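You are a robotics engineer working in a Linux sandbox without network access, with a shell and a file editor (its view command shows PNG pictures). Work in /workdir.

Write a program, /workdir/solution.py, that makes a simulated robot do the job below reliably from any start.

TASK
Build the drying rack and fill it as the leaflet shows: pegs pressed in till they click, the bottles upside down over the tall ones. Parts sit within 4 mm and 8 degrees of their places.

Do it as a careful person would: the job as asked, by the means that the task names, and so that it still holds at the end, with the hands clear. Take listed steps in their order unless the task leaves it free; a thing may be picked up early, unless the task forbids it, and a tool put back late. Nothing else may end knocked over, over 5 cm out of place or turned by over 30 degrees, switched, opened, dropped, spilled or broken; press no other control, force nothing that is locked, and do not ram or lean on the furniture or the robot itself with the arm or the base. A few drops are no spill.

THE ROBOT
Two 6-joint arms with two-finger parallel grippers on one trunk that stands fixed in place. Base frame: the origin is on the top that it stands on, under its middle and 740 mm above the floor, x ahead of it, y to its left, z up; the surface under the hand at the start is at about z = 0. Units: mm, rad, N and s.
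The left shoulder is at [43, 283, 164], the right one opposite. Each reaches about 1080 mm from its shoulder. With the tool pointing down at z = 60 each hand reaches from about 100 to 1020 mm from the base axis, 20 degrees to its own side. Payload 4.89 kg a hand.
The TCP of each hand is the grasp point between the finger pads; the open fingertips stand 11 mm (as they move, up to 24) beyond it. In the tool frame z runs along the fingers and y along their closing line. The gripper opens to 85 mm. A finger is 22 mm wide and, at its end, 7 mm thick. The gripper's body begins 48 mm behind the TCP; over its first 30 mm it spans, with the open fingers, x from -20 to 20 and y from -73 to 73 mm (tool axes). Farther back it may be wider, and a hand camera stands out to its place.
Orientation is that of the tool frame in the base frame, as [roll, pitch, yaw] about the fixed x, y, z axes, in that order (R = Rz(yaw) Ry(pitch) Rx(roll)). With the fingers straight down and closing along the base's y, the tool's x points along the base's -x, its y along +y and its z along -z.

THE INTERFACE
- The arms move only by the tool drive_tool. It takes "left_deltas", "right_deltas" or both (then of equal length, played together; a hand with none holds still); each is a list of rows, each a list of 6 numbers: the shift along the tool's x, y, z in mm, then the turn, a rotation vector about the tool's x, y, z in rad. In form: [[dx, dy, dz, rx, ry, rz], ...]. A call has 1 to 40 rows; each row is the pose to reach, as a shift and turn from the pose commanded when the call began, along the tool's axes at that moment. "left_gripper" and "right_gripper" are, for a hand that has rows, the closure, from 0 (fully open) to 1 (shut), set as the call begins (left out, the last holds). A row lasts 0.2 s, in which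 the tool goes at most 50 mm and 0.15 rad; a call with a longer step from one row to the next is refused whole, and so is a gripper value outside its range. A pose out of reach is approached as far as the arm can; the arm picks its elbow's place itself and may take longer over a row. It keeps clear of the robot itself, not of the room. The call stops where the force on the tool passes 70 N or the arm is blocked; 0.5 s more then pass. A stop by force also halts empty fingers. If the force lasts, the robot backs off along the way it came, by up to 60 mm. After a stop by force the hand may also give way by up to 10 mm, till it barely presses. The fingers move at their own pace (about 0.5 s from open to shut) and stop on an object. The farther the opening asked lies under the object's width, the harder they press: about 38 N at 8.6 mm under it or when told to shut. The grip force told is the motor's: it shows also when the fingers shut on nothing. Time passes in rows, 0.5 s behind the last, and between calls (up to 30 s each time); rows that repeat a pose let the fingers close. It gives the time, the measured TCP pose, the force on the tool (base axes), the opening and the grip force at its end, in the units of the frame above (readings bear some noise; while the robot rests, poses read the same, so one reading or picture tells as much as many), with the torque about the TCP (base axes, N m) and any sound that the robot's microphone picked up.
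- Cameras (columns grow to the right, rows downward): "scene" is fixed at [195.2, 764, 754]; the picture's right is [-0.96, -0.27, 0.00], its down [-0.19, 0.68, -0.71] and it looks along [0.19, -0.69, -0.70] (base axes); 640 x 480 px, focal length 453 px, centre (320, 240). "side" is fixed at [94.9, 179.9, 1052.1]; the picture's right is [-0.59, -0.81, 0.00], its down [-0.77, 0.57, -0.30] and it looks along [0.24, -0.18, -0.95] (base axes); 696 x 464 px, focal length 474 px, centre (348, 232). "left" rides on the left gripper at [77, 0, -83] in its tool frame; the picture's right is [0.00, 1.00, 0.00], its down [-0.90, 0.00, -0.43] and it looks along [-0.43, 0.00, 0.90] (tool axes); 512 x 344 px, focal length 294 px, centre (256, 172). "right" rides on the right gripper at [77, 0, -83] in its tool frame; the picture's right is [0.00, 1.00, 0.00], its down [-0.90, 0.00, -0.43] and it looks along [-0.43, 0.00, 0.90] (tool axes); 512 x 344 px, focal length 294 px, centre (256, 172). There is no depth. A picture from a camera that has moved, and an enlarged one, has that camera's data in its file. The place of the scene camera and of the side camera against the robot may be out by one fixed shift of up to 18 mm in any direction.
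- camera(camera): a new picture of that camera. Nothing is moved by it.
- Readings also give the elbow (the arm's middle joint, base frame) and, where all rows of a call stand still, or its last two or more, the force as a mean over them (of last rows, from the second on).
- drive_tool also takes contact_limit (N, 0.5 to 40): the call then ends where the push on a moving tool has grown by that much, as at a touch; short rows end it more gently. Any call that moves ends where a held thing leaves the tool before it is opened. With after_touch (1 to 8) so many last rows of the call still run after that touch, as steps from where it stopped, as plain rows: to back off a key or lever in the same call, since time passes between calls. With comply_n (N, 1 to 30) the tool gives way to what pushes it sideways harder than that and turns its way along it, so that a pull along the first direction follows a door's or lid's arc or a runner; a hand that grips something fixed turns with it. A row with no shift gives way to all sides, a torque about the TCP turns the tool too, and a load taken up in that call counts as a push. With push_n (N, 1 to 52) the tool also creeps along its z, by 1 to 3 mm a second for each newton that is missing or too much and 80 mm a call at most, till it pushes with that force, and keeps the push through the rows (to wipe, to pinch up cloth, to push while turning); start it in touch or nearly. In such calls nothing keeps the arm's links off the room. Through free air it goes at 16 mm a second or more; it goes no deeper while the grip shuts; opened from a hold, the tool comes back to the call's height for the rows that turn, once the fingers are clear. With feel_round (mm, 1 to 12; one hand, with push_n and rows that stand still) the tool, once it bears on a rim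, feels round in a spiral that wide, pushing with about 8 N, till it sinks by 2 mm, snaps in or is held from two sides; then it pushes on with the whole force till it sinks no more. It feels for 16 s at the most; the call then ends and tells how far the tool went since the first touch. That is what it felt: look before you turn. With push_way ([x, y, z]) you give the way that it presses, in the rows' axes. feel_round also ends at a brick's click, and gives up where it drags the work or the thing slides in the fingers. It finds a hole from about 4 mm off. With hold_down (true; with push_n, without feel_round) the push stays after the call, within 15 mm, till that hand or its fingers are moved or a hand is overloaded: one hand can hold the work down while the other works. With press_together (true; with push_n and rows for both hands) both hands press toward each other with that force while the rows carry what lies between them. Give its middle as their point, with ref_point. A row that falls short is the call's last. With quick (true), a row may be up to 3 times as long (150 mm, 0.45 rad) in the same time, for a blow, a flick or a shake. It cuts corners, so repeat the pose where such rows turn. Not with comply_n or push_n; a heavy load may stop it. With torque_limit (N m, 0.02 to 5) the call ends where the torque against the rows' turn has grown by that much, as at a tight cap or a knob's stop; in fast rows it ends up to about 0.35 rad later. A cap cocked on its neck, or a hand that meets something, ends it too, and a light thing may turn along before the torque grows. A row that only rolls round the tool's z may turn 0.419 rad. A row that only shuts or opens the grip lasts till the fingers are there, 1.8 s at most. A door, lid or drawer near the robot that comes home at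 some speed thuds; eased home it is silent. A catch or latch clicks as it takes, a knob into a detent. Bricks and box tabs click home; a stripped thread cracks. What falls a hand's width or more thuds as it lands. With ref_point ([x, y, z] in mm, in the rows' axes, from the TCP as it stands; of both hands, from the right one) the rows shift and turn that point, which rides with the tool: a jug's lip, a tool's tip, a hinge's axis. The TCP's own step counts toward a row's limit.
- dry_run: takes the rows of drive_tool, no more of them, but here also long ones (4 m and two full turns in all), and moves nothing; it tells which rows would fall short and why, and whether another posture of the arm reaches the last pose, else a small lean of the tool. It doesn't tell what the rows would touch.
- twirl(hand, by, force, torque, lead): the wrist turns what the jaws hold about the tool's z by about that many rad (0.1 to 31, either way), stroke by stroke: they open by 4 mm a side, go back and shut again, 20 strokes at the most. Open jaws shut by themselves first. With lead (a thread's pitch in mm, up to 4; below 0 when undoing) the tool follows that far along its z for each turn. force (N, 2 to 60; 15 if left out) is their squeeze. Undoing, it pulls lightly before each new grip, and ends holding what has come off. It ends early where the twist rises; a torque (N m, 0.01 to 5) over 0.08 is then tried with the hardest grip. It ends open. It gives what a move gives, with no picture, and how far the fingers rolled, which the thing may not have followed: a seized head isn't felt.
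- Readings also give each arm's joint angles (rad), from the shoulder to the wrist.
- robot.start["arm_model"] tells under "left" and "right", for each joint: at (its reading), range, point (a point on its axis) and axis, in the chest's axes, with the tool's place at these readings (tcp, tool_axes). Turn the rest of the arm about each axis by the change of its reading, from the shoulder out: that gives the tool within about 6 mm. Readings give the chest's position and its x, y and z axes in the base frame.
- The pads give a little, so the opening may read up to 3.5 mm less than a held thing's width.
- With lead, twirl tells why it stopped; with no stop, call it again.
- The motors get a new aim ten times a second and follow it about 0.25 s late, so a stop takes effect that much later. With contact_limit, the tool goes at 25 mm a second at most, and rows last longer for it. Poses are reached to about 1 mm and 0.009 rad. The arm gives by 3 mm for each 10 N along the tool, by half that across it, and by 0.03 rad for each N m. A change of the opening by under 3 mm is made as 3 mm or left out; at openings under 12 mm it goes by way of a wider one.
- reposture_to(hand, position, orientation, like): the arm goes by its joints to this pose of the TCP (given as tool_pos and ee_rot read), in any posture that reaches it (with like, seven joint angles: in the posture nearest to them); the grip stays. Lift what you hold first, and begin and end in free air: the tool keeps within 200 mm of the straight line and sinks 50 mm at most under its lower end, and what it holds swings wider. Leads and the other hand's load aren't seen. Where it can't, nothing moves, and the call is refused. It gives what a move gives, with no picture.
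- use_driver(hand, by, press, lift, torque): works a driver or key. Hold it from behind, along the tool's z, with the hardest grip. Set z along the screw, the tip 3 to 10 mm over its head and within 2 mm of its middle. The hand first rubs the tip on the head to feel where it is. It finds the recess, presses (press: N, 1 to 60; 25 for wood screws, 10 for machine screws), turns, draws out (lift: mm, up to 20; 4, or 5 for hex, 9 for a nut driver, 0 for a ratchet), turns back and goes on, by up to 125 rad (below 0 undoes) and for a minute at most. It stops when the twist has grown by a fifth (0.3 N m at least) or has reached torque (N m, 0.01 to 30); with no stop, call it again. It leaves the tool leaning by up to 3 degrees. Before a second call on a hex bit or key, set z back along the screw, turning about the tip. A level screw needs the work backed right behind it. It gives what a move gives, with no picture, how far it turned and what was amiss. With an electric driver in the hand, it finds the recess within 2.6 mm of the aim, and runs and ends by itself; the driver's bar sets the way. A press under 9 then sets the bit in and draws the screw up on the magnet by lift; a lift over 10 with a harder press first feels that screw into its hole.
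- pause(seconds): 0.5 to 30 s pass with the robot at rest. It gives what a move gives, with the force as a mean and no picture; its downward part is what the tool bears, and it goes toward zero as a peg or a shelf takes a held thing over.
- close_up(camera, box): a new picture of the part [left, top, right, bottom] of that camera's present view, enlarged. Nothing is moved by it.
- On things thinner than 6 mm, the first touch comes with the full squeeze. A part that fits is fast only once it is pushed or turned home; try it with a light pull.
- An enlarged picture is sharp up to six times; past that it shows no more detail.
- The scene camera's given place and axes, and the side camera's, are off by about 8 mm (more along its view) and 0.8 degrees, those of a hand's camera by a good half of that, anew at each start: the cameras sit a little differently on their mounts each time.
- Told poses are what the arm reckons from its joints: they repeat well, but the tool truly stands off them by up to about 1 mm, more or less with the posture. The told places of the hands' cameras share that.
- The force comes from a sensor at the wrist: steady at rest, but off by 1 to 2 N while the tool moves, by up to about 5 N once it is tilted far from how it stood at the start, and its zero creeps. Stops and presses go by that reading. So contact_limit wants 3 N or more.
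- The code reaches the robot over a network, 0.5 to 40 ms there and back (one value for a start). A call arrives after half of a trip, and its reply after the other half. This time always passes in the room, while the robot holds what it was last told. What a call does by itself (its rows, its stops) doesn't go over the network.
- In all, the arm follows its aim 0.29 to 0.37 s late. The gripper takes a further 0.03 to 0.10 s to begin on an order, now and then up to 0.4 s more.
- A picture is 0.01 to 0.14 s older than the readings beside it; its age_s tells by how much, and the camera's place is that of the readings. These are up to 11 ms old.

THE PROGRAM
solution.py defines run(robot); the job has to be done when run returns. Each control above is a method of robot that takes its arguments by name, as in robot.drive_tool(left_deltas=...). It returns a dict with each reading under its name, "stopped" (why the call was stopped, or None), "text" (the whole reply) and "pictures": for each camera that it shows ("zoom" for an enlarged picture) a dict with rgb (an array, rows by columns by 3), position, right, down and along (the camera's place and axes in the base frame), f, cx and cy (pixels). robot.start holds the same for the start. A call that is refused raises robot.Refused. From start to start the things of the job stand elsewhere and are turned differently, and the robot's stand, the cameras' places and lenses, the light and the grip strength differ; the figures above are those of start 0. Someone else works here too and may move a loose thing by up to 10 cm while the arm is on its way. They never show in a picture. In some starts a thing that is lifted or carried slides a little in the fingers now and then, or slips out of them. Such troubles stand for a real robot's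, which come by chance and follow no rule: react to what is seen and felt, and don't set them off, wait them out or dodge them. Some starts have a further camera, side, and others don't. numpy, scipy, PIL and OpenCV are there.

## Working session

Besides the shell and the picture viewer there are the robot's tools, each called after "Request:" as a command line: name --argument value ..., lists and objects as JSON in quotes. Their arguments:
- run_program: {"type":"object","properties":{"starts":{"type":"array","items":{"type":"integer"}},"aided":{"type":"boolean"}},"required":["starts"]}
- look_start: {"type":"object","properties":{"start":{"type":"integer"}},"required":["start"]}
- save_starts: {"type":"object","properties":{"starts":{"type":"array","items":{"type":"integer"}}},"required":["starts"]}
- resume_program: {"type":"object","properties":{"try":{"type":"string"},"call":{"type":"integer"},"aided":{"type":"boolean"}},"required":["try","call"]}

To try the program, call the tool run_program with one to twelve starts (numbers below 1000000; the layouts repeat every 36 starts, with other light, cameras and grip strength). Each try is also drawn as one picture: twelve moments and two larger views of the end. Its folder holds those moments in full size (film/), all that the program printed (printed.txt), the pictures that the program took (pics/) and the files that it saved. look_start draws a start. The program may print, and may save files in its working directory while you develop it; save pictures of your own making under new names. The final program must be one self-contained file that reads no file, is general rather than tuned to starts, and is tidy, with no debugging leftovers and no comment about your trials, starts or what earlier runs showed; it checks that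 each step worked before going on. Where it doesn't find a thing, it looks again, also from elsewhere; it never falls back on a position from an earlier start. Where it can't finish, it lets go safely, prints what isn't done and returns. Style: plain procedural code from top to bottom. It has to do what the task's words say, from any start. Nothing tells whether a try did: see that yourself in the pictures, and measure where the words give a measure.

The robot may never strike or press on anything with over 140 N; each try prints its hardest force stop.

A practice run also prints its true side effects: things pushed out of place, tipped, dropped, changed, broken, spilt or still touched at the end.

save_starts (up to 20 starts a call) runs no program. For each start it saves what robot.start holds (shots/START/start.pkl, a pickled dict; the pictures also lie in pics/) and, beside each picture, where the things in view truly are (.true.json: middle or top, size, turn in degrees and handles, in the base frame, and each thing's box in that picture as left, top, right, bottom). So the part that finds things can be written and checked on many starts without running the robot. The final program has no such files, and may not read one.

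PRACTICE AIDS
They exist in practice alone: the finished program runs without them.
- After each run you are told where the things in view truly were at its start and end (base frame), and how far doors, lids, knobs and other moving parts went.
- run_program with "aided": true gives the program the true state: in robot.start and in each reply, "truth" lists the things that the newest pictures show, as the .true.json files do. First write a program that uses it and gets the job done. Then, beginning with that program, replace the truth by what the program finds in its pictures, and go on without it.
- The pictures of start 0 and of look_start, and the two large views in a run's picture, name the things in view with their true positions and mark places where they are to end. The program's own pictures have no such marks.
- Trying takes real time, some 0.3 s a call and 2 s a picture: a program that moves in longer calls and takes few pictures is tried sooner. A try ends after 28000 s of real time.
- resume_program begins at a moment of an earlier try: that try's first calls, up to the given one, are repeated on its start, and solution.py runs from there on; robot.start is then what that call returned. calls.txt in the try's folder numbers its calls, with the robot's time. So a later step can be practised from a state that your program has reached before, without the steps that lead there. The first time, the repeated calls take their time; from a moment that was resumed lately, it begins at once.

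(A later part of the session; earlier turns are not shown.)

```bash
cd /workdir; grep -h "detour\|no way" runs/042_start*/log.txt | awk '{print}' | sort -k7 -n | tail -45 | cut -c1-120; grep -h -c "detour" runs/042_start*/log.txt; grep -h "out of reach" runs/042*/log.txt | cut -c1-220; awk '/^put .*\(-42, 27\)/{c++} c==1' runs/042_start28/log.txt | head -22 | cut -c1-250;  awk '/^put .*\(-42, -27\)/{c++} c==1' runs/042_start106/log.txt | head -22 | cut -c1-250; tail -n 12 runs/042_start28/printed.txt | cut -c1-1500
```

```text
   detour left n3 effort 5.6/4.7 top 459 back 202 patience 400 load None
   detour right n3 effort 2.4/1.1 top 459 back 216 patience 25 load None
   detour left n3 effort 2.4/1.2 top 461 back 203 patience 400 load seal
   detour right n3 effort 2.9/2.6 top 462 back 270 patience 25 load bottle
   detour right n3 effort 2.7/1.2 top 464 back 279 patience 400 load None
   detour right n3 effort 4.1/3.5 top 467 back 218 patience 25 load yellow peg
   detour left n3 effort 5.2/3.5 top 468 back 272 patience 400 load None
   detour left n3 effort 4.3/3.7 top 476 back 356 patience 400 load None
   detour right n3 effort 3.4/2.3 top 484 back 267 patience 400 load None
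   detour right n3 effort 2.9/2.0 top 493 back 188 patience 400 load collar
   detour left n3 effort 2.4/1.7 top 495 back 328 patience 400 load None
   detour right n3 effort 2.9/1.9 top 495 back 283 patience 400 load None
   detour left n3 effort 4.1/4.0 top 514 back 257 patience 400 load None
   detour right n4 effort 8.0/7.0 top 514 back -136 patience 400 load None
   detour left n3 effort 8.7/8.6 top 518 back -136 patience 400 load None
   detour right n3 effort 2.9/2.2 top 518 back 302 patience 25 load bottle
   detour right n4 effort 7.4/5.2 top 519 back -136 patience 400 load None
   detour left n3 effort 3.6/2.9 top 522 back 386 patience 25 load yellow peg
   detour right n4 effort 7.3/6.0 top 528 back 230 patience 400 load None
   detour right n3 effort 2.5/1.1 top 529 back 276 patience 400 load seal
   detour right n3 effort 5.3/3.8 top 529 back 222 patience 400 load yellow peg
   detour right n4 effort 10.3/9.3 top 530 back -137 patience 400 load None
   detour left n3 effort 3.5/2.4 top 537 back 337 patience 400 load yellow peg
   detour left n3 effort 2.6/1.8 top 540 back 472 patience 400 load None
   detour right n3 effort 4.9/2.9 top 550 back 299 patience 25 load bottle
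   detour right n3 effort 4.0/1.6 top 555 back 81 patience 400 load None
   detour right n4 effort 3.6/1.8 top 561 back 280 patience 25 load yellow peg
   detour right n3 effort 3.4/2.3 top 566 back 231 patience 25 load None
   detour right n3 effort 3.3/2.4 top 578 back 311 patience 25 load None
   detour right n4 effort 9.1/8.1 top 585 back -136 patience 400 load None
   detour left n4 effort 6.7/3.5 top 590 back 271 patience 25 load bottle
   detour right n3 effort 3.4/2.1 top 593 back 334 patience 400 load None
   detour right n3 effort 3.5/2.4 top 597 back 231 patience 25 load None
   detour right n3 effort 3.1/1.7 top 599 back 207 patience 400 load None
   detour left n3 effort 4.9/4.2 top 601 back 215 patience 400 load None
   detour right n5 effort 12.4/9.2 top 607 back -136 patience 400 load None
   detour right n3 effort 3.2/1.9 top 618 back 314 patience 400 load None
   detour right n3 effort 4.1/2.5 top 618 back 280 patience 25 load None
   detour right n3 effort 3.3/1.3 top 624 back 232 patience 25 load None
   detour left n3 effort 2.6/1.8 top 629 back 294 patience 25 load bottle
   detour left n3 effort 3.0/1.8 top 632 back 344 patience 25 load bottle
   detour left n3 effort 3.1/1.0 top 661 back 113 patience 400 load None
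   detour left n3 effort 3.0/1.1 top 670 back 362 patience 25 load bottle
   detour right n3 effort 4.3/3.2 top 719 back 201 patience 25 load None
   detour right n5 effort 7.8/5.3 top 738 back 76 patience 400 load None
52
46
59
69
50
48
put ['right', (-42, 27)] #377 t446
   detour right n3 effort 3.3/2.4 top 333 back 178 patience 25 load yellow peg
   fit check_grip yellow peg v[64] [278.1    5.86 163.9 ] d[-0.36  0.27  0.02] 0.7deg m0.79 s0.43 
   fit refit_deck deck v[65] [319.78 -22.06  23.6 ] d[ 0.2  -0.22  0.  ] 0.0deg m0.91 s0.73 
   aim [277.73   4.82  77.62] [278.4   4.9 102.8] [-0.7  0.1  0.7]
   #389 right {'contact_limit': 5.0} pos [278.1   5.   84.2] F [-0.3  0.5  0.1] gap 12.4 grip 29.9 | stopped in row 6 (right hand): touch
   #390 right {'push_n': 10} pos [277.8   4.6  83.7] F [-1.1  0.1 10.5] gap 12.4 grip 29.2 | 
   #391 right {'push_n': 10} pos [277.8   4.6  83.7] F [-0.6 -0.1 10.4] gap 12.4 grip 30.3 | 
   #392 right {'push_n': 14} pos [277.7   5.1  83.5] F [-0.4 -2.1 13.6] gap 12.4 grip 29.5 | 
   #393 right {'push_n': 10, 'feel_round': 2} pos [276.7   6.5  81.9] F [-1.7 -3.5 11.6] gap 12.4 grip 29.8 | the right tool went since the first touch: [-1.1, 1.3, -1.5]
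   #394 right {'push_n': 3} pos [276.3   6.6  81.9] F [-0.2 -1.   3.7] gap 12.4 grip 30.4 | 
   #395 right {'push_n': 20} pos [276.4   7.2  79.1] F [ 1.3 -0.8 12.7] gap 12.4 grip 30.0 | heard: snap
   #396 right {'push_n': 3} pos [276.3   6.9  79.1] F [1.2 1.6 3.6] gap 12.4 grip 29.4 | 
   #397 right {'push_n': 14} pos [276.2   6.3  79.1] F [ 0.3  2.1 13.4] gap 12.4 grip 29.6 | 
   #398 right {'push_n': 3} pos [276.2   6.1  79.2] F [0.4 0.3 1.2] gap 12.4 grip 30.2 | 
   let go at [276.36   6.28  49.18] tilt 0.1 lean 0 F [0.4, 0.3, 1.2]
checkpoint 5 call 401 time 494.8
take ['yellow peg', (-42, -27)] #401 t495
  plan yellow peg [269.89 361.06  12.5 ] z[-0.59  0.81 -0.  ] m0.90: left hand over lean 12 pitch 102 grip [ 5.87  0.   22.44] open 21.0
  scan v66 left {'yellow peg': 2, 'holder': 1, 'collar': 2, 'seal': 2, 'bottle': 3, 'brush': 1}
  plan yellow peg [269.91 360.98  12.5 ] z[-0.58  0.81 -0.  ] m0.89: left hand over lean 12 pitch 102 grip [ 5.87  0.   22.44] open 21.0
   detour left n3 effort 5.0/4.9 top 233 back 287 patience 25 load None
put ['left', (-42, -27)] #443 t531
   fit check_grip yellow peg v[76] [270.91  75.36 160.6 ] d[-0.13  0.13 -0.02] 0.8deg m0.89 s0.30 
   fit refit_deck deck v[77] [319.12  81.7   23.57] d[-0.52  1.9  -0.01] 0.0deg m0.86 s0.68 
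   aim [275.26  61.65  66.15] [275.2  61.6  91.5] [-0.2 -0.5 -0.2]
   #451 left {'contact_limit': 5.0} pos [275.6  61.6  71.8] F [-0.5 -0.6 -0.4] gap 12.2 grip 37.9 | stopped in row 7 (left hand): touch
   #452 left {'push_n': 10} pos [275.6  61.6  71.6] F [-0.3  0.2  9.1] gap 12.2 grip 37.8 | 
   #453 left {'push_n': 17} pos [275.7  61.3  70.8] F [-1.1  1.2 16.9] gap 12.2 grip 38.0 | 
   #454 left {'push_n': 24} pos [275.5  61.5  67. ] F [ 0.  -2.4 17. ] gap 12.2 grip 37.4 | heard: snap
   #455 left {'push_n': 14} pos [275.4  61.6  66.6] F [ 0.5 -2.5 14. ] gap 12.2 grip 38.1 | 
   #456 left {'push_n': 3} pos [275.6  62.   66.7] F [-1.4 -0.3  5. ] gap 12.2 grip 37.4 | 
   let go at [277.45  55.    48.14] tilt 0.2 lean 15 F [-1.4, -0.3, 5.0]
checkpoint 6 call 459 time 550.9
take ['yellow peg', (-42, -81)] #459 t551
  plan yellow peg [248.1  397.06  12.5 ] z[-0.18  0.98 -0.  ] m0.94: right lay aside lean 12 pitch 102 grip [14.67  0.   18.08] open 21.0
  scan v78 right {'yellow peg': 1, 'holder': 1, 'collar': 2, 'seal': 2, 'bottle': 3, 'brush': 1}
  plan yellow peg [248.01 397.06  12.5 ] z[-0.19  0.98 -0.  ] m0.94: right lay aside lean 12 pitch 102 grip [14.67  0.   18.08] open 21.0
   detour left n4 effort 9.4/7.5 top 455 back -136 patience 400 load None
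   detour right n4 effort 3.5/2.8 top 199 back 250 patience 400 load None
  scan v79 right {'yellow peg': 1, 'holder': 1, 'collar': 2, 'seal': 2, 'bottle': 3, 'brush': 1}
   fit take yellow peg v[80] [248.06 396.68  13.43] d[ 0.05 -0.36  0.54] 0.2deg m0.95 s1.00 
   fit take yellow peg v[71, 78, 80] [248.05 397.    12.79] d[ 0.04 -0.04 -0.1 ] 0.1deg m0.95 s1.00 
   fit take yellow peg v[81] [248.16 396.73  13.43] d[ 0.11 -0.27  0.64] 0.2deg m0.96 s1.00 
The rack is built and filled.
```

View /workdir/runs/042_start28/film.png

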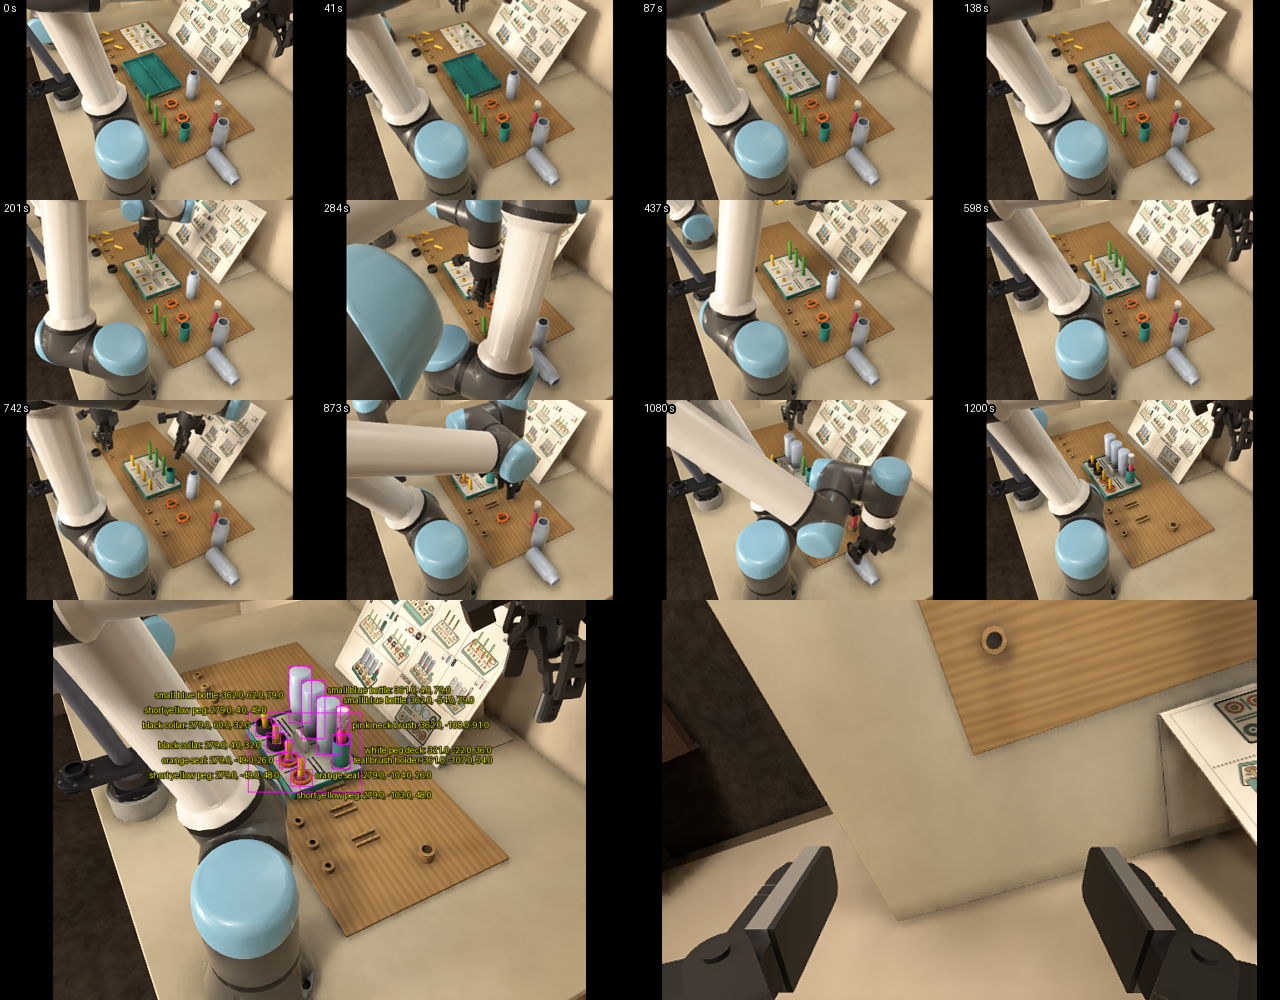

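Request:
run_program --starts '[36010,72011,108014,144015,180016,216017]'

```text
start 36010: the program ran to its end; ended at 1231 s after 922 calls; force stops 0; side effects: none; picture: runs/043_start36010/film.png
truly, at the start (base frame, mm): white peg deck middle [410.0, 150.0, 24.0], turned -90.0 degrees; small blue bottle middle [481.0, -141.0, 62.0], turned 6.0 degrees; small blue bottle middle [332.0, -590.0, 21.0], turned -5.0 degrees; small blue bottle middle [460.0, -509.0, 62.0], turned 150.0 degrees; black collar middle [165.0, 187.0, 9.0], turned 122.0 degrees; orange seal middle [315.0, -300.0, 17.0], turned -90.0 degrees; black collar middle [287.0, 110.0, 15.0], turned -90.0 degrees; orange seal middle [315.0, -375.0, 17.0], turned -90.0 degrees; teal brush holder middle [276.0, -434.0, 37.0], turned -80.0 degrees; pink neck brush middle [382.0, -455.0, 70.0], turned -90.0 degrees; tall green peg middle [230.0, -290.0, 51.0], turned -90.0 degrees; tall green peg middle [230.0, -345.0, 51.0], turned -90.0 degrees; tall green peg middle [230.0, -400.0, 51.0], turned -90.0 degrees; short yellow peg middle [241.0, 220.0, 12.0], turned -85.0 degrees; short yellow peg middle [300.0, 174.0, 12.0], turned -61.0 degrees; short yellow peg middle [168.0, 265.0, 6.0], turned 86.0 degrees
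truly, at the end (base frame, mm): white peg deck middle [319.0, -119.0, 36.0], turned -90.0 degrees; small blue bottle middle [359.0, -35.0, 79.0], turned 129.0 degrees; small blue bottle middle [360.0, -152.0, 79.0], turned -13.0 degrees; small blue bottle middle [358.0, -93.0, 79.0], turned -150.0 degrees; black collar middle [277.0, -92.0, 32.0], turned 48.0 degrees; orange seal middle [277.0, -146.0, 26.0], turned -120.0 degrees; black collar middle [277.0, -38.0, 32.0], turned -119.0 degrees; orange seal middle [276.0, -200.0, 26.0], turned -42.0 degrees; teal brush holder middle [358.0, -204.0, 54.0], turned -80.0 degrees; pink neck brush middle [358.0, -204.0, 91.0], turned -15.0 degrees; tall green peg middle [359.0, -35.0, 67.0], turned -61.0 degrees; tall green peg middle [359.0, -93.0, 67.0], turned -110.0 degrees; tall green peg middle [359.0, -151.0, 67.0], turned -96.0 degrees; short yellow peg middle [276.0, -200.0, 48.0], turned 145.0 degrees; short yellow peg middle [277.0, -38.0, 48.0], turned 118.0 degrees; short yellow peg middle [277.0, -146.0, 48.0], turned -166.0 degrees
Trouble: there is no free way for the left arm.
Trouble: the yellow peg is no longer where it was.
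The rack is built and filled.

start 72011: the program ran to its end; ended at 1208 s after 905 calls; force stops 0; side effects: none; picture: runs/043_start72011/film.png
truly, at the start (base frame, mm): white peg deck middle [410.0, 250.0, 24.0], turned -90.0 degrees; small blue bottle middle [390.0, -201.0, 62.0], turned 174.0 degrees; small blue bottle middle [405.0, -490.0, 21.0], turned -173.0 degrees; small blue bottle middle [440.0, -399.0, 62.0], turned -49.0 degrees; black collar middle [179.0, 305.0, 12.0], turned 164.0 degrees; orange seal middle [315.0, -200.0, 17.0], turned -90.0 degrees; black collar middle [274.0, 138.0, 15.0], turned -44.0 degrees; orange seal middle [315.0, -275.0, 17.0], turned -90.0 degrees; teal brush holder middle [295.0, -367.0, 37.0], turned -76.0 degrees; pink neck brush middle [382.0, -355.0, 70.0], turned -90.0 degrees; tall green peg middle [230.0, -190.0, 51.0], turned -90.0 degrees; tall green peg middle [230.0, -245.0, 51.0], turned -90.0 degrees; tall green peg middle [230.0, -300.0, 51.0], turned -90.0 degrees; short yellow peg middle [203.0, 259.0, 12.0], turned -110.0 degrees; short yellow peg middle [289.0, 254.0, 12.0], turned -174.0 degrees; short yellow peg middle [166.0, 256.0, 6.0], turned -71.0 degrees
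truly, at the end (base frame, mm): white peg deck middle [319.0, -19.0, 36.0], turned -91.0 degrees; small blue bottle middle [360.0, 65.0, 79.0], turned -55.0 degrees; small blue bottle middle [360.0, -51.0, 79.0], turned 101.0 degrees; small blue bottle middle [360.0, 7.0, 79.0], turned -146.0 degrees; black collar middle [277.0, 9.0, 32.0], turned 132.0 degrees; orange seal middle [277.0, -46.0, 26.0], turned -59.0 degrees; black collar middle [278.0, 63.0, 32.0], turned -59.0 degrees; orange seal middle [278.0, -99.0, 26.0], turned -61.0 degrees; teal brush holder middle [358.0, -104.0, 54.0], turned -77.0 degrees; pink neck brush middle [359.0, -103.0, 91.0], turned -33.0 degrees; tall green peg middle [360.0, 65.0, 67.0], turned -76.0 degrees; tall green peg middle [359.0, 7.0, 67.0], turned -64.0 degrees; tall green peg middle [359.0, -51.0, 67.0], turned -61.0 degrees; short yellow peg middle [277.0, -45.0, 48.0], turned 4.0 degrees; short yellow peg middle [278.0, 62.0, 48.0], turned -155.0 degrees; short yellow peg middle [276.0, -100.0, 48.0], turned -30.0 degrees
Trouble: the yellow peg was not clearly seen in the left hand.
The rack is built and filled.

start 108014: the program ran to its end; ended at 1329 s after 1072 calls; force stops 0; side effects: none; picture: runs/043_start108014/film.png
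truly, at the start (base frame, mm): white peg deck middle [410.0, 250.0, 24.0], turned -90.0 degrees; small blue bottle middle [489.0, -210.0, 62.0], turned 92.0 degrees; small blue bottle middle [460.0, -275.0, 62.0], turned -90.0 degrees; small blue bottle middle [499.0, -484.0, 21.0], turned -176.0 degrees; black collar middle [179.0, 365.0, 12.0], turned -58.0 degrees; orange seal middle [315.0, -200.0, 17.0], turned -90.0 degrees; black collar middle [190.0, 112.0, 14.0], turned -129.0 degrees; orange seal middle [315.0, -275.0, 17.0], turned -90.0 degrees; teal brush holder middle [298.0, -414.0, 37.0], turned -50.0 degrees; pink neck brush middle [382.0, -355.0, 70.0], turned -90.0 degrees; tall green peg middle [230.0, -190.0, 51.0], turned -90.0 degrees; tall green peg middle [230.0, -245.0, 51.0], turned -90.0 degrees; tall green peg middle [230.0, -300.0, 51.0], turned -90.0 degrees; short yellow peg middle [256.0, 317.0, 12.0], turned -103.0 degrees; short yellow peg middle [291.0, 275.0, 12.0], turned 19.0 degrees; short yellow peg middle [197.0, 235.0, 12.0], turned -139.0 degrees
truly, at the end (base frame, mm): white peg deck middle [321.0, -19.0, 36.0], turned -90.0 degrees; small blue bottle middle [362.0, 65.0, 79.0], turned -3.0 degrees; small blue bottle middle [361.0, 6.0, 79.0], turned -121.0 degrees; small blue bottle middle [362.0, -52.0, 79.0], turned -156.0 degrees; black collar middle [279.0, 8.0, 32.0], turned -103.0 degrees; orange seal middle [279.0, -46.0, 26.0], turned -63.0 degrees; black collar middle [279.0, 63.0, 32.0], turned -160.0 degrees; orange seal middle [279.0, -100.0, 26.0], turned -45.0 degrees; teal brush holder middle [360.0, -104.0, 54.0], turned 10.0 degrees; pink neck brush middle [361.0, -104.0, 91.0], turned -30.0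 degrees; tall green peg middle [361.0, 65.0, 67.0], turned -76.0 degrees; tall green peg middle [361.0, 7.0, 67.0], turned -60.0 degrees; tall green peg middle [361.0, -51.0, 67.0], turned -61.0 degrees; short yellow peg middle [278.0, -99.0, 48.0], turned -47.0 degrees; short yellow peg middle [279.0, -45.0, 48.0], turned -7.0 degrees; short yellow peg middle [279.0, 9.0, 48.0], turned -79.0 degrees
Trouble: the right camera could not be calibrated.
Trouble: the right camera could not be calibrated.
Trouble: the right camera could not be calibrated.
Trouble: the holder is no longer where it was.
The rack is built and filled.

start 144015: the program ran to its end; ended at 1185 s after 905 calls; force stops 0; side effects: none; picture: runs/043_start144015/film.png
truly, at the start (base frame, mm): white peg deck middle [410.0, 250.0, 24.0], turned -90.0 degrees; small blue bottle middle [438.0, -87.0, 62.0], turned 106.0 degrees; small blue bottle middle [339.0, -416.0, 62.0], turned -4.0 degrees; small blue bottle middle [394.0, -249.0, 62.0], turned 20.0 degrees; black collar middle [168.0, 363.0, 9.0], turned 34.0 degrees; orange seal middle [315.0, -200.0, 17.0], turned -90.0 degrees; black collar middle [275.0, 137.0, 15.0], turned -130.0 degrees; orange seal middle [315.0, -275.0, 17.0], turned -90.0 degrees; teal brush holder middle [171.0, -261.0, 31.0], turned -73.0 degrees; pink neck brush middle [382.0, -355.0, 70.0], turned -90.0 degrees; tall green peg middle [230.0, -190.0, 51.0], turned -90.0 degrees; tall green peg middle [230.0, -245.0, 51.0], turned -90.0 degrees; tall green peg middle [230.0, -300.0, 51.0], turned -90.0 degrees; short yellow peg middle [305.0, 276.0, 12.0], turned -137.0 degrees; short yellow peg middle [251.0, 255.0, 12.0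], turned -172.0 degrees; short yellow peg middle [167.0, 251.0, 6.0], turned 75.0 degrees
truly, at the end (base frame, mm): white peg deck middle [320.0, -20.0, 36.0], turned -90.0 degrees; small blue bottle middle [360.0, 65.0, 79.0], turned 14.0 degrees; small blue bottle middle [359.0, -51.0, 79.0], turned 138.0 degrees; small blue bottle middle [360.0, 5.0, 79.0], turned 10.0 degrees; black collar middle [278.0, 7.0, 32.0], turned 11.0 degrees; orange seal middle [278.0, -46.0, 26.0], turned -62.0 degrees; black collar middle [278.0, 61.0, 32.0], turned -146.0 degrees; orange seal middle [277.0, -101.0, 26.0], turned -60.0 degrees; teal brush holder middle [360.0, -105.0, 54.0], turned -43.0 degrees; pink neck brush middle [359.0, -104.0, 91.0], turned -32.0 degrees; tall green peg middle [359.0, 64.0, 67.0], turned -75.0 degrees; tall green peg middle [359.0, 6.0, 67.0], turned -60.0 degrees; tall green peg middle [360.0, -52.0, 67.0], turned -61.0 degrees; short yellow peg middle [278.0, -101.0, 48.0], turned 110.0 degrees; short yellow peg middle [278.0, 7.0, 48.0], turned 97.0 degrees; short yellow peg middle [278.0, -47.0, 48.0], turned -141.0 degrees
Trouble: something is in the way to the bottle.
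The rack is built and filled.

start 180016: the program ran to its end; ended at 1224 s after 956 calls; force stops 0; side effects: none; picture: runs/043_start180016/film.png
truly, at the start (base frame, mm): white peg deck middle [410.0, 250.0, 24.0], turned -90.0 degrees; small blue bottle middle [459.0, -17.0, 62.0], turned -96.0 degrees; small blue bottle middle [389.0, -278.0, 62.0], turned -163.0 degrees; small blue bottle middle [468.0, -275.0, 62.0], turned 110.0 degrees; black collar middle [287.0, 365.0, 15.0], turned 67.0 degrees; orange seal middle [315.0, -200.0, 17.0], turned -90.0 degrees; black collar middle [191.0, 59.0, 14.0], turned -39.0 degrees; orange seal middle [315.0, -275.0, 17.0], turned -90.0 degrees; teal brush holder middle [229.0, -376.0, 37.0], turned 59.0 degrees; pink neck brush middle [382.0, -355.0, 70.0], turned -90.0 degrees; tall green peg middle [230.0, -190.0, 51.0], turned -90.0 degrees; tall green peg middle [230.0, -245.0, 51.0], turned -90.0 degrees; tall green peg middle [230.0, -300.0, 51.0], turned -90.0 degrees; short yellow peg middle [286.0, 283.0, 12.0], turned -179.0 degrees; short yellow peg middle [248.0, 303.0, 12.0], turned 160.0 degrees; short yellow peg middle [167.0, 306.0, 6.0], turned 76.0 degrees
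truly, at the end (base frame, mm): white peg deck middle [322.0, -20.0, 36.0], turned -90.0 degrees; small blue bottle middle [363.0, 64.0, 79.0], turned -84.0 degrees; small blue bottle middle [362.0, 6.0, 79.0], turned -47.0 degrees; small blue bottle middle [362.0, -54.0, 79.0], turned 41.0 degrees; black collar middle [279.0, 7.0, 32.0], turned 6.0 degrees; orange seal middle [280.0, -47.0, 26.0], turned -63.0 degrees; black collar middle [280.0, 60.0, 32.0], turned -7.0 degrees; orange seal middle [280.0, -101.0, 26.0], turned -61.0 degrees; teal brush holder middle [362.0, -105.0, 54.0], turned 75.0 degrees; pink neck brush middle [361.0, -105.0, 91.0], turned -30.0 degrees; tall green peg middle [362.0, 64.0, 67.0], turned -75.0 degrees; tall green peg middle [362.0, 6.0, 67.0], turned -60.0 degrees; tall green peg middle [362.0, -52.0, 67.0], turned -60.0 degrees; short yellow peg middle [280.0, 7.0, 48.0], turned 34.0 degrees; short yellow peg middle [280.0, -47.0, 48.0], turned 77.0 degrees; short yellow peg middle [280.0, -101.0, 48.0], turned -15.0 degrees
Trouble: the deck was missed by the fingers.
The rack is built and filled.

start 216017: the program ran to its end; ended at 1436 s after 1331 calls; force stops 0; side effects: none; picture: runs/043_start216017/film.png
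truly, at the start (base frame, mm): white peg deck middle [428.0, 379.0, 24.0], turned -89.0 degrees; small blue bottle middle [489.0, -100.0, 62.0], turned 13.0 degrees; small blue bottle middle [323.0, -312.0, 62.0], turned 29.0 degrees; small blue bottle middle [545.0, -391.0, 21.0], turned 12.0 degrees; black collar middle [299.0, 455.0, 15.0], turned 169.0 degrees; orange seal middle [315.0, -100.0, 17.0], turned -90.0 degrees; black collar middle [191.0, 214.0, 14.0], turned 4.0 degrees; orange seal middle [315.0, -175.0, 17.0], turned -90.0 degrees; teal brush holder middle [61.0, -215.0, 31.0], turned -89.0 degrees; pink neck brush middle [382.0, -255.0, 70.0], turned -90.0 degrees; tall green peg middle [230.0, -90.0, 51.0], turned -90.0 degrees; tall green peg middle [230.0, -145.0, 51.0], turned -90.0 degrees; tall green peg middle [230.0, -200.0, 51.0], turned -90.0 degrees; short yellow peg middle [232.0, 461.0, 12.0], turned -69.0 degrees; short yellow peg middle [178.0, 358.0, 8.0], turned -118.0 degrees; short yellow peg middle [211.0, 365.0, 12.0], turned 11.0 degrees
truly, at the end (base frame, mm): white peg deck middle [320.0, 82.0, 36.0], turned -90.0 degrees; small blue bottle middle [489.0, -100.0, 62.0], turned 13.0 degrees; small blue bottle middle [323.0, -312.0, 62.0], turned 29.0 degrees; small blue bottle middle [545.0, -391.0, 21.0], turned 12.0 degrees; black collar middle [278.0, 110.0, 32.0], turned 109.0 degrees; orange seal middle [279.0, 56.0, 26.0], turned -89.0 degrees; black collar middle [278.0, 165.0, 32.0], turned -37.0 degrees; orange seal middle [276.0, -3.0, 26.0], turned -72.0 degrees; teal brush holder middle [361.0, -2.0, 54.0], turned -45.0 degrees; pink neck brush middle [382.0, -255.0, 70.0], turned -90.0 degrees; tall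 green peg middle [360.0, 166.0, 67.0], turned -75.0 degrees; tall green peg middle [360.0, 108.0, 67.0], turned 10.0 degrees; tall green peg middle [360.0, 50.0, 67.0], turned -76.0 degrees; short yellow peg middle [278.0, 1.0, 48.0], turned 65.0 degrees; short yellow peg middle [279.0, 110.0, 48.0], turned -9.0 degrees; short yellow peg middle [278.0, 55.0, 48.0], turned -5.0 degrees
Trouble: the deck has slid in the left hand.
Trouble: the right arm was stopped: stopped in row 7 (right hand): the held thing left the tool; the commanded pose is now the measured one.
Trouble: the green peg has slipped out of the right hand.
Trouble: the green peg lies otherwise than it seemed.
Trouble: the yellow peg is no longer where it was.
Trouble: the seal has slipped out of the right hand.
Trouble: the left arm was stopped: stopped in row 6 (left hand): the held thing left the tool; the commanded pose is now the measured one.
Trouble: the seal has slipped out of the left hand.
Trouble: the right arm was stopped: stopped in row 7 (right hand): the held thing left the tool; the commanded pose is now the measured one.
Trouble: the seal has slipped out of the right hand.
Trouble: the right arm was stopped: stopped in row 6 (right hand): the held thing left the tool; the commanded pose is now the measured one.
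Trouble: the seal has slipped out of the right hand.
Trouble: the right arm was stopped: stopped in row 6 (right hand): the held thing left the tool; the commanded pose is now the measured one.
Trouble: the seal has slipped out of the right hand.
Trouble: the right arm was stopped: stopped in row 6 (right hand): the held thing left the tool; the commanded pose is now the measured one.
Trouble: the seal has slipped out of the right hand.
Trouble: the left arm was stopped: stopped in row 6 (left hand): the held thing left the tool; the commanded pose is now the measured one.
Trouble: the seal has slipped out of the left hand.
Stopping: no seal was found that can be taken.
Not in place: seal, bottle, bottle, bottle, brush.
```

```bash
cd /workdir; grep -A32 "^checkpoint 0" runs/043_start108014/log.txt | cut -c1-200 | grep -v detour; echo; awk '/^checkpoint 10/{c++} c' runs/043_start216017/log.txt | grep -v "detour\|fit take" | cut -c1-210 | head -150
```

```text
checkpoint 0 call 82 time 71.8
calibrate ['left'] #82 t72
   reconcile [14, 15, 16, 17, 18] [0.93 0.93 0.95 0.95 0.95] [320.23 -20.12  23.6 ] offsets [-0.    0.    0.05 -0.06 -0.03 -0.  ] misfit 0.09 [ 3.86  0.8   0.    0.07 -0.4   0.14]
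calibrate ['right'] #107 t90
   no way right patience 25
!! Trouble: the right camera could not be calibrated. #158
calibrate ['right'] #158 t123
!! Trouble: the right camera could not be calibrated. #208
calibrate ['right'] #208 t151
!! Trouble: the right camera could not be calibrated. #258
calibrate ['right'] #258 t171
   reconcile [49, 50, 53, 54, 55] [0.96 0.94 0.89 0.84 0.93] [321.52 -20.02  23.6 ] offsets [-0.    0.02 -0.11 -0.04 -0.04 -0.  ] misfit 0.28 [ -3.08  -0.75 -13.69   0.14  -0.     0.21]
survey [] #293 t193
  scan v56 left {'yellow peg': 4, 'collar': 2}
  scan v57 left {'yellow peg': 4, 'collar': 2}
  scan v58 left {'yellow peg': 4, 'collar': 2}
  scan v59 right {'green peg': 3, 'yellow peg': 4, 'collar': 2, 'seal': 2, 'bottle': 2}
  scan v60 right {'green peg': 3, 'yellow peg': 4, 'holder': 1, 'collar': 2, 'seal': 2, 'bottle': 3, 'brush': 1}
  scan v61 right {'green peg': 3, 'yellow peg': 4, 'holder': 1, 'collar': 2, 'seal': 2, 'bottle': 3, 'brush': 1}
  scan v62 right {'green peg': 3, 'yellow peg': 4, 'holder': 1, 'collar': 2, 'seal': 2, 'bottle': 3, 'brush': 1}
  scan v63 left {'green peg': 3, 'yellow peg': 4, 'holder': 1, 'collar': 2, 'seal': 2, 'bottle': 3, 'brush': 1}
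checkpoint surveyed call 333 time 218.5
take ['green peg', (40, 84)] #333 t218

checkpoint 10 call 713 time 933.7
take ['seal', (-42, -27)] #713 t934
  plan seal [ 313.7  -100.08   15.48] z[0.02 0.01 1.  ] m0.82: right put lean 1 pitch 0 grip [ 0.    0.   19.77] open 47.4
  scan v125 right {'seal': 2, 'bottle': 3, 'brush': 1}
  plan seal [313.42 -99.66  16.99] z[-0.  0.  1.] m0.82: right put lean 0 pitch 0 grip [ 0.    0.   19.77] open 47.4
  scan v126 right {'seal': 2, 'bottle': 3, 'brush': 1}
   close right True err [ 0.   -0.3  -0.74] gap 26.4 grip 3.1 F [-0.1, 0.1, 2.3]
put ['right', (-42, -27)] #733 t960
   fit refit_deck deck v[129] [316.79  80.22  23.43] d[ 0.53 -0.07 -0.02] 0.0deg m0.69 s0.39 
   #745 right {'contact_limit': 5.0} pos [274.5  53.   45.1] F [ 0.2 -0.1  1. ] gap 39.6 grip 43.8 | stopped in row 13 (right hand): touch
   let go at [274.58  53.03  24.59] tilt 0.2 lean 0 F [0.2, -0.1, 1.0]
   fit refit_deck deck v[130] [316.83  80.32  23.4 ] d[ 0.04  0.09 -0.02] 0.0deg m0.76 s0.49 
   fit is_seated seal v[130] [274.37  53.64  26.43] d[-0.24 -0.01  0.01] 0.0deg m0.90 s0.88 
   seated seal (-42, -27) True
checkpoint 11 call 752 time 982.9
take ['seal', (-42, -81)] #752 t983
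  plan seal [ 313.16 -174.45   17.  ] z[-0.  0.  1.] m0.92: right put lean 0 pitch 0 grip [ 0.    0.   19.77] open 47.4
  scan v131 right {'seal': 1, 'bottle': 3, 'brush': 1}
  plan seal [ 313.3  -174.33   17.  ] z[-0.  0.  1.] m0.89: right put lean 0 pitch 0 grip [ 0.    0.   19.77] open 47.4
  scan v132 right {'seal': 1, 'bottle': 3, 'brush': 1}
   close right True err [-0.44 -0.17 -0.71] gap 26.4 grip 3.3 F [0.1, 0.8, 2.1]
put ['right', (-42, -81)] #768 t1004
   fit refit_deck deck v[135] [317.4   80.27  23.39] d[ 0.57 -0.05 -0.01] 0.0deg m0.76 s0.32 
   #779 right {'contact_limit': 5.0} pos [275.   -0.4  81.6] F [ 0.   0.  -0.9] gap 25.2 grip 0.0 | stopped in row 5 (right hand): the held thing left the tool; the commanded pose is now the measured one
!! Trouble: the seal has slipped out of the right hand. #779
survey [] #780 t1023
  scan v136 right {'seal': 1, 'bottle': 3, 'brush': 1}
   fit refit_deck deck v[137] [316.44  79.66  23.4 ] d[-0.97 -0.61  0.  ] 0.0deg m0.90 s0.48 
   fit is_seated seal v[137] [272.12   3.84  26.43] d[-2.03  5.03 -0.  ] 0.0deg m0.67 s0.88 
   seated seal (-42, -81) False
take ['seal', (-42, -81)] #790 t1028
  plan seal [272.49   4.2   26.4 ] z[-0. -0.  1.] m0.91: left put lean 0 pitch 0 grip [ 0.    0.   19.77] open 47.4
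  scan v138 left {'seal': 1, 'bottle': 3, 'brush': 1}
  plan seal [272.24   4.43  26.39] z[-0.  0.  1.] m0.86: left put lean 0 pitch 0 grip [ 0.    0.   19.77] open 47.4
  scan v139 left {'seal': 1, 'bottle': 3, 'brush': 1}
   close left True err [-0.85 -0.68 -3.03] gap 40.1 grip 43.5 F [-3.1, -0.2, 6.7]
   #811 left {} pos [271.6   6.  135.7] F [-1.6 -0.8 -1.2] gap 25.7 grip 0.0 | stopped in row 6 (left hand): the held thing left the tool; the commanded pose is now the measured one
!! Trouble: the left arm was stopped: stopped in row 6 (left hand): the held thing left the tool; the commanded pose is now the measured one. #811
!! Trouble: the seal has slipped out of the left hand. #811
survey [] #811 t1056
  scan v142 left {'seal': 1, 'bottle': 3, 'brush': 1}
   fit refit_deck deck v[143] [318.14  80.37  23.39] d[ 1.7   0.71 -0.01] 0.0deg m0.87 s0.30 
   fit is_seated seal v[143] [274.86   2.74  26.43] d[-1.76  3.62  0.  ] 0.0deg m0.82 s0.89 
   seated seal (-42, -81) False
take ['seal', (-42, -81)] #821 t1061
  plan seal [274.48   3.23  26.39] z[0. 0. 1.] m0.89: None
  scan v144 left {'seal': 1, 'bottle': 3, 'brush': 1}
  plan seal [274.26   3.26  26.39] z[0. 0. 1.] m0.89: None
  scan v145 left {'seal': 1, 'bottle': 3, 'brush': 1}
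  plan seal [274.89   3.17  26.39] z[0. 0. 1.] m0.88: None
  scan v146 right {'seal': 1, 'bottle': 3, 'brush': 1}
  plan seal [274.32   2.13  26.39] z[-0. -0.  1.] m0.91: right put lean 0 pitch 0 grip [ 0.    0.   20.47] open 43.9
  scan v147 right {'seal': 1, 'bottle': 3, 'brush': 1}
  plan seal [276.05   2.5   23.33] z[-0.03  0.    1.  ] m0.80: None
  scan v148 left {'seal': 1, 'bottle': 3, 'brush': 1}
  plan seal [274.79   2.97  26.39] z[0. 0. 1.] m0.87: None
  scan v149 left {'seal': 1, 'bottle': 3, 'brush': 1}
  plan seal [274.89   3.28  26.39] z[0. 0. 1.] m0.90: None
  scan v150 right {'seal': 1, 'bottle': 3, 'brush': 1}
  plan seal [274.06   2.33  26.39] z[-0. -0.  1.] m0.92: right put lean 0 pitch 0 grip [ 0.    0.   20.47] open 43.9
  scan v151 right {'seal': 1, 'bottle': 3, 'brush': 1}
  plan seal [275.81   2.33  23.12] z[-0.03  0.02  1.  ] m0.83: None
  scan v152 left {'seal': 1, 'bottle': 3, 'brush': 1}
  plan seal [275.05   2.72  26.39] z[0. 0. 1.] m0.89: None
  scan v153 left {'seal': 1, 'bottle': 3, 'brush': 1}
  plan seal [274.59   3.24  26.39] z[0. 0. 1.] m0.92: None
  scan v154 right {'seal': 1, 'bottle': 3, 'brush': 1}
  plan seal [274.13   2.3   26.39] z[-0. -0.  1.] m0.91: right put lean 0 pitch 0 grip [ 0.    0.   20.47] open 43.9
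  scan v155 right {'seal': 1, 'bottle': 3, 'brush': 1}
  plan seal [276.09   2.42  22.98] z[-0.04  0.01  1.  ] m0.79: None
  scan v156 left {'seal': 1, 'bottle': 3, 'brush': 1}
  plan seal [274.7    2.93  26.39] z[0. 0. 1.] m0.90: None
  scan v157 left {'seal': 1, 'bottle': 3, 'brush': 1}
  plan seal [274.78   3.14  26.39] z[0. 0. 1.] m0.91: None
  scan v158 right {'seal': 1, 'bottle': 3, 'brush': 1}
  plan seal [274.2    2.27  26.39] z[-0. -0.  1.] m0.92: right put lean 0 pitch 0 grip [ 0.    0.   20.47] open 43.9
  scan v159 right {'seal': 1, 'bottle': 3, 'brush': 1}
  plan seal [276.02   2.17  23.21] z[-0.05  0.02  1.  ] m0.79: None
  scan v160 left {'seal': 1, 'bottle': 3, 'brush': 1}
  plan seal [274.81   2.91  26.39] z[-0.  0.  1.] m0.89: None
  scan v161 left {'seal': 1, 'bottle': 3, 'brush': 1}
  plan seal [274.95   3.42  26.39] z[0. 0. 1.] m0.91: None
  scan v162 right {'seal': 1, 'bottle': 3, 'brush': 1}
  plan seal [274.2    2.65  26.39] z[-0. -0.  1.] m0.88: right put lean 0 pitch 0 grip [ 0.    0.   20.47] open 43.9
  scan v163 right {'seal': 1, 'bottle': 3, 'brush': 1}
   close right True err [-0.23  0.04 -0.33] gap 39.6 grip 43.6 F [-0.6, -0.8, 0.6]
   #932 right {} pos [271.9   1.  139.6] F [-0.3 -0.3 -0.8] gap 25.7 grip 0.0 | stopped in row 7 (right hand): the held thing left the tool; the commanded pose is now the measured one
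!! Trouble: the right arm was stopped: stopped in row 7 (right hand): the held thing left the tool; the commanded pose is now the measured one. #932
!! Trouble: the seal has slipped out of the right hand. #932
survey [] #932 t1132
  scan v166 left {'seal': 1, 'bottle': 3, 'brush': 1}
   fit refit_deck deck v[167] [318.08  80.08  23.4 ] d[-0.06 -0.3   0.01] 0.0deg m0.89 s0.46 
   fit is_seated seal v[167] [278.73  -3.98  26.44] d[ 2.25 -2.85  0.  ] 0.0deg m0.88 s0.88 
   seated seal (-42, -81) False
take ['seal', (-42, -81)] #942 t1137
  plan seal [278.95  -3.83  26.39] z[ 0. -0.  1.] m0.86: right put lean 0 pitch 0 grip [ 0.    0.   19.77] open 47.4
  scan v168 right {'seal': 1, 'bottle': 3, 'brush': 1}
  plan seal [278.53  -3.73  26.39] z[-0. -0.  1.] m0.82: right put lean 0 pitch 0 grip [ 0.    0.   20.47] open 43.9
  scan v169 right {'seal': 1, 'bottle': 3, 'brush': 1}
   close right True err [ 0.13  0.35 -0.55] gap 40.1 grip 43.5 F [-0.3, -0.2, -0.1]
   #962 right {} pos [278.9  -6.1 134.7] F [ 0.  -0.7 -1.1] gap 25.7 grip 0.1 | stopped in row 6 (right hand): the held thing left the tool; the commanded pose is now the measured one
!! Trouble: the right arm was stopped: stopped in row 6 (right hand): the held thing left the tool; the commanded pose is now the measured one. #962
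!! Trouble: the seal has slipped out of the right hand. #962
survey [] #962 t1160
  scan v172 right {'seal': 1, 'bottle': 3, 'brush': 1}
   fit refit_deck deck v[173] [318.09  80.17  23.41] d[0.01 0.1  0.02] 0.0deg m0.89 s0.46 
   fit is_seated seal v[173] [277.9   -3.74  26.46] d[ 1.34 -2.67  0.01] 0.0deg m0.88 s0.88 
   seated seal (-42, -81) True
   fit refit_deck deck v[174] [319.08  80.07  23.39] d[ 0.98 -0.1  -0.02] 0.0deg m0.83 s0.57 
   fit is_seated seal v[174] [278.21  -4.    26.44] d[ 1.17 -3.09 -0.  ] 0.0deg m0.92 s0.89 
   seated seal (-42, -81) False
take ['seal', (-42, -81)] #977 t1168
  plan seal [278.35  -3.43  26.39] z[ 0. -0.  1.] m0.89: left put lean 0 pitch 0 grip [ 0.    0.   20.47] open 43.9
  scan v175 left {'seal': 1, 'bottle': 3, 'brush': 1}
  plan seal [278.05  -3.74  26.4 ] z[ 0. -0.  1.] m0.85: right put lean 0 pitch 0 grip [ 0.    0.   20.47] open 43.9
  scan v176 right {'seal': 1, 'bottle': 3, 'brush': 1}
  plan seal [277.78  -3.92  26.39] z[ 0. -0.  1.] m0.87: right put lean 0 pitch 0 grip [ 0.    0.   20.47] open 43.9
  scan v177 right {'seal': 1, 'bottle': 3, 'brush': 1}
   close right True err [-0.3   0.94 -0.46] gap 40.1 grip 44.0 F [0.1, -1.0, 0.7]
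   #999 right {} pos [278.3  -5.7 133.8] F [ 0.1 -0.2 -1.2] gap 25.7 grip 0.1 | stopped in row 6 (right hand): the held thing left the tool; the commanded pose is now the measured one
!! Trouble: the right arm was stopped: stopped in row 6 (right hand): the held thing left the tool; the commanded pose is now the measured one. #999
!! Trouble: the seal has slipped out of the right hand. #999
survey [] #999 t1189
  scan v180 right {'seal': 1, 'bottle': 3, 'brush': 1}
   fit refit_deck deck v[181] [317.89  80.29  23.4 ] d[-1.18  0.22  0.01] 0.0deg m0.89 s0.45 
   fit is_seated seal v[181] [277.07  -3.44  26.46] d[ 0.78 -2.52  0.01] 0.0deg m0.88 s0.88 
   seated seal (-42, -81) True
   fit refit_deck deck v[182] [318.81  80.34  23.39] d[ 0.92  0.04 -0.01] 0.0deg m0.84 s0.48 
   fit is_seated seal v[182] [277.51  -3.7   26.44] d[ 0.73 -3.05 -0.  ] 0.0deg m0.89 s0.89 
   seated seal (-42, -81) False
take ['seal', (-42, -81)] #1014 t1196
  plan seal [277.87  -2.94  26.39] z[-0. -0.  1.] m0.90: right put lean 0 pitch 0 grip [ 0.    0.   20.47] open 43.9
  scan v183 right {'seal': 1, 'bottle': 3, 'brush': 1}
  plan seal [277.62  -3.44  26.39] z[ 0. -0.  1.] m0.78: left put lean 0 pitch 0 grip [ 0.    0.   20.47] open 43.9
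  scan v184 left {'seal': 1, 'bottle': 3, 'brush': 1}
  plan seal [277.34  -3.41  25.53] z[-0. -0.  1.] m0.86: None
  scan v185 right {'seal': 1, 'bottle': 3, 'brush': 1}
  plan seal [277.62  -3.29  26.39] z[ 0. -0.  1.] m0.93: left put lean 0 pitch 0 grip [ 0.    0.   20.47] open 43.9
  scan v186 left {'seal': 1, 'bottle': 3, 'brush': 1}
  plan seal [277.46  -3.15  26.39] z[ 0. -0.  1.] m0.88: right put lean 0 pitch 0 grip [ 0.    0.   20.47] open 43.9
  scan v187 right {'seal': 1, 'bottle': 3, 'brush': 1}
  plan seal [277.54  -3.6   25.34] z[ 0. -0.  1.] m0.85: None
  scan v188 right {'seal': 1, 'bottle': 3, 'brush': 1}
  plan seal [278.04  -2.9   26.39] z[ 0. -0.  1.] m0.89: right put lean 0 pitch 0 grip [ 0.    0.   20.47] open 43.9
  scan v189 right {'seal': 1, 'bottle': 3, 'brush': 1}
   close right True err [ 0.08 -0.48 -1.05] gap 39.1 grip 44.4 F [1.0, -1.5, 2.1]
   #1058 right {} pos [276.   -5.7 134.4] F [ 0.5 -0.9 -0.4] gap 25.7 grip 0.1 | stopped in row 6 (right hand): the held thing left the tool; the commanded pose is now the measured one
!! Trouble: the right arm was stopped: stopped in row 6 (right hand): the held thing left the tool; the commanded pose is now the measured one. #1058
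!! Trouble: the seal has slipped out of the right hand. #1058
survey [] #1058 t1234
```

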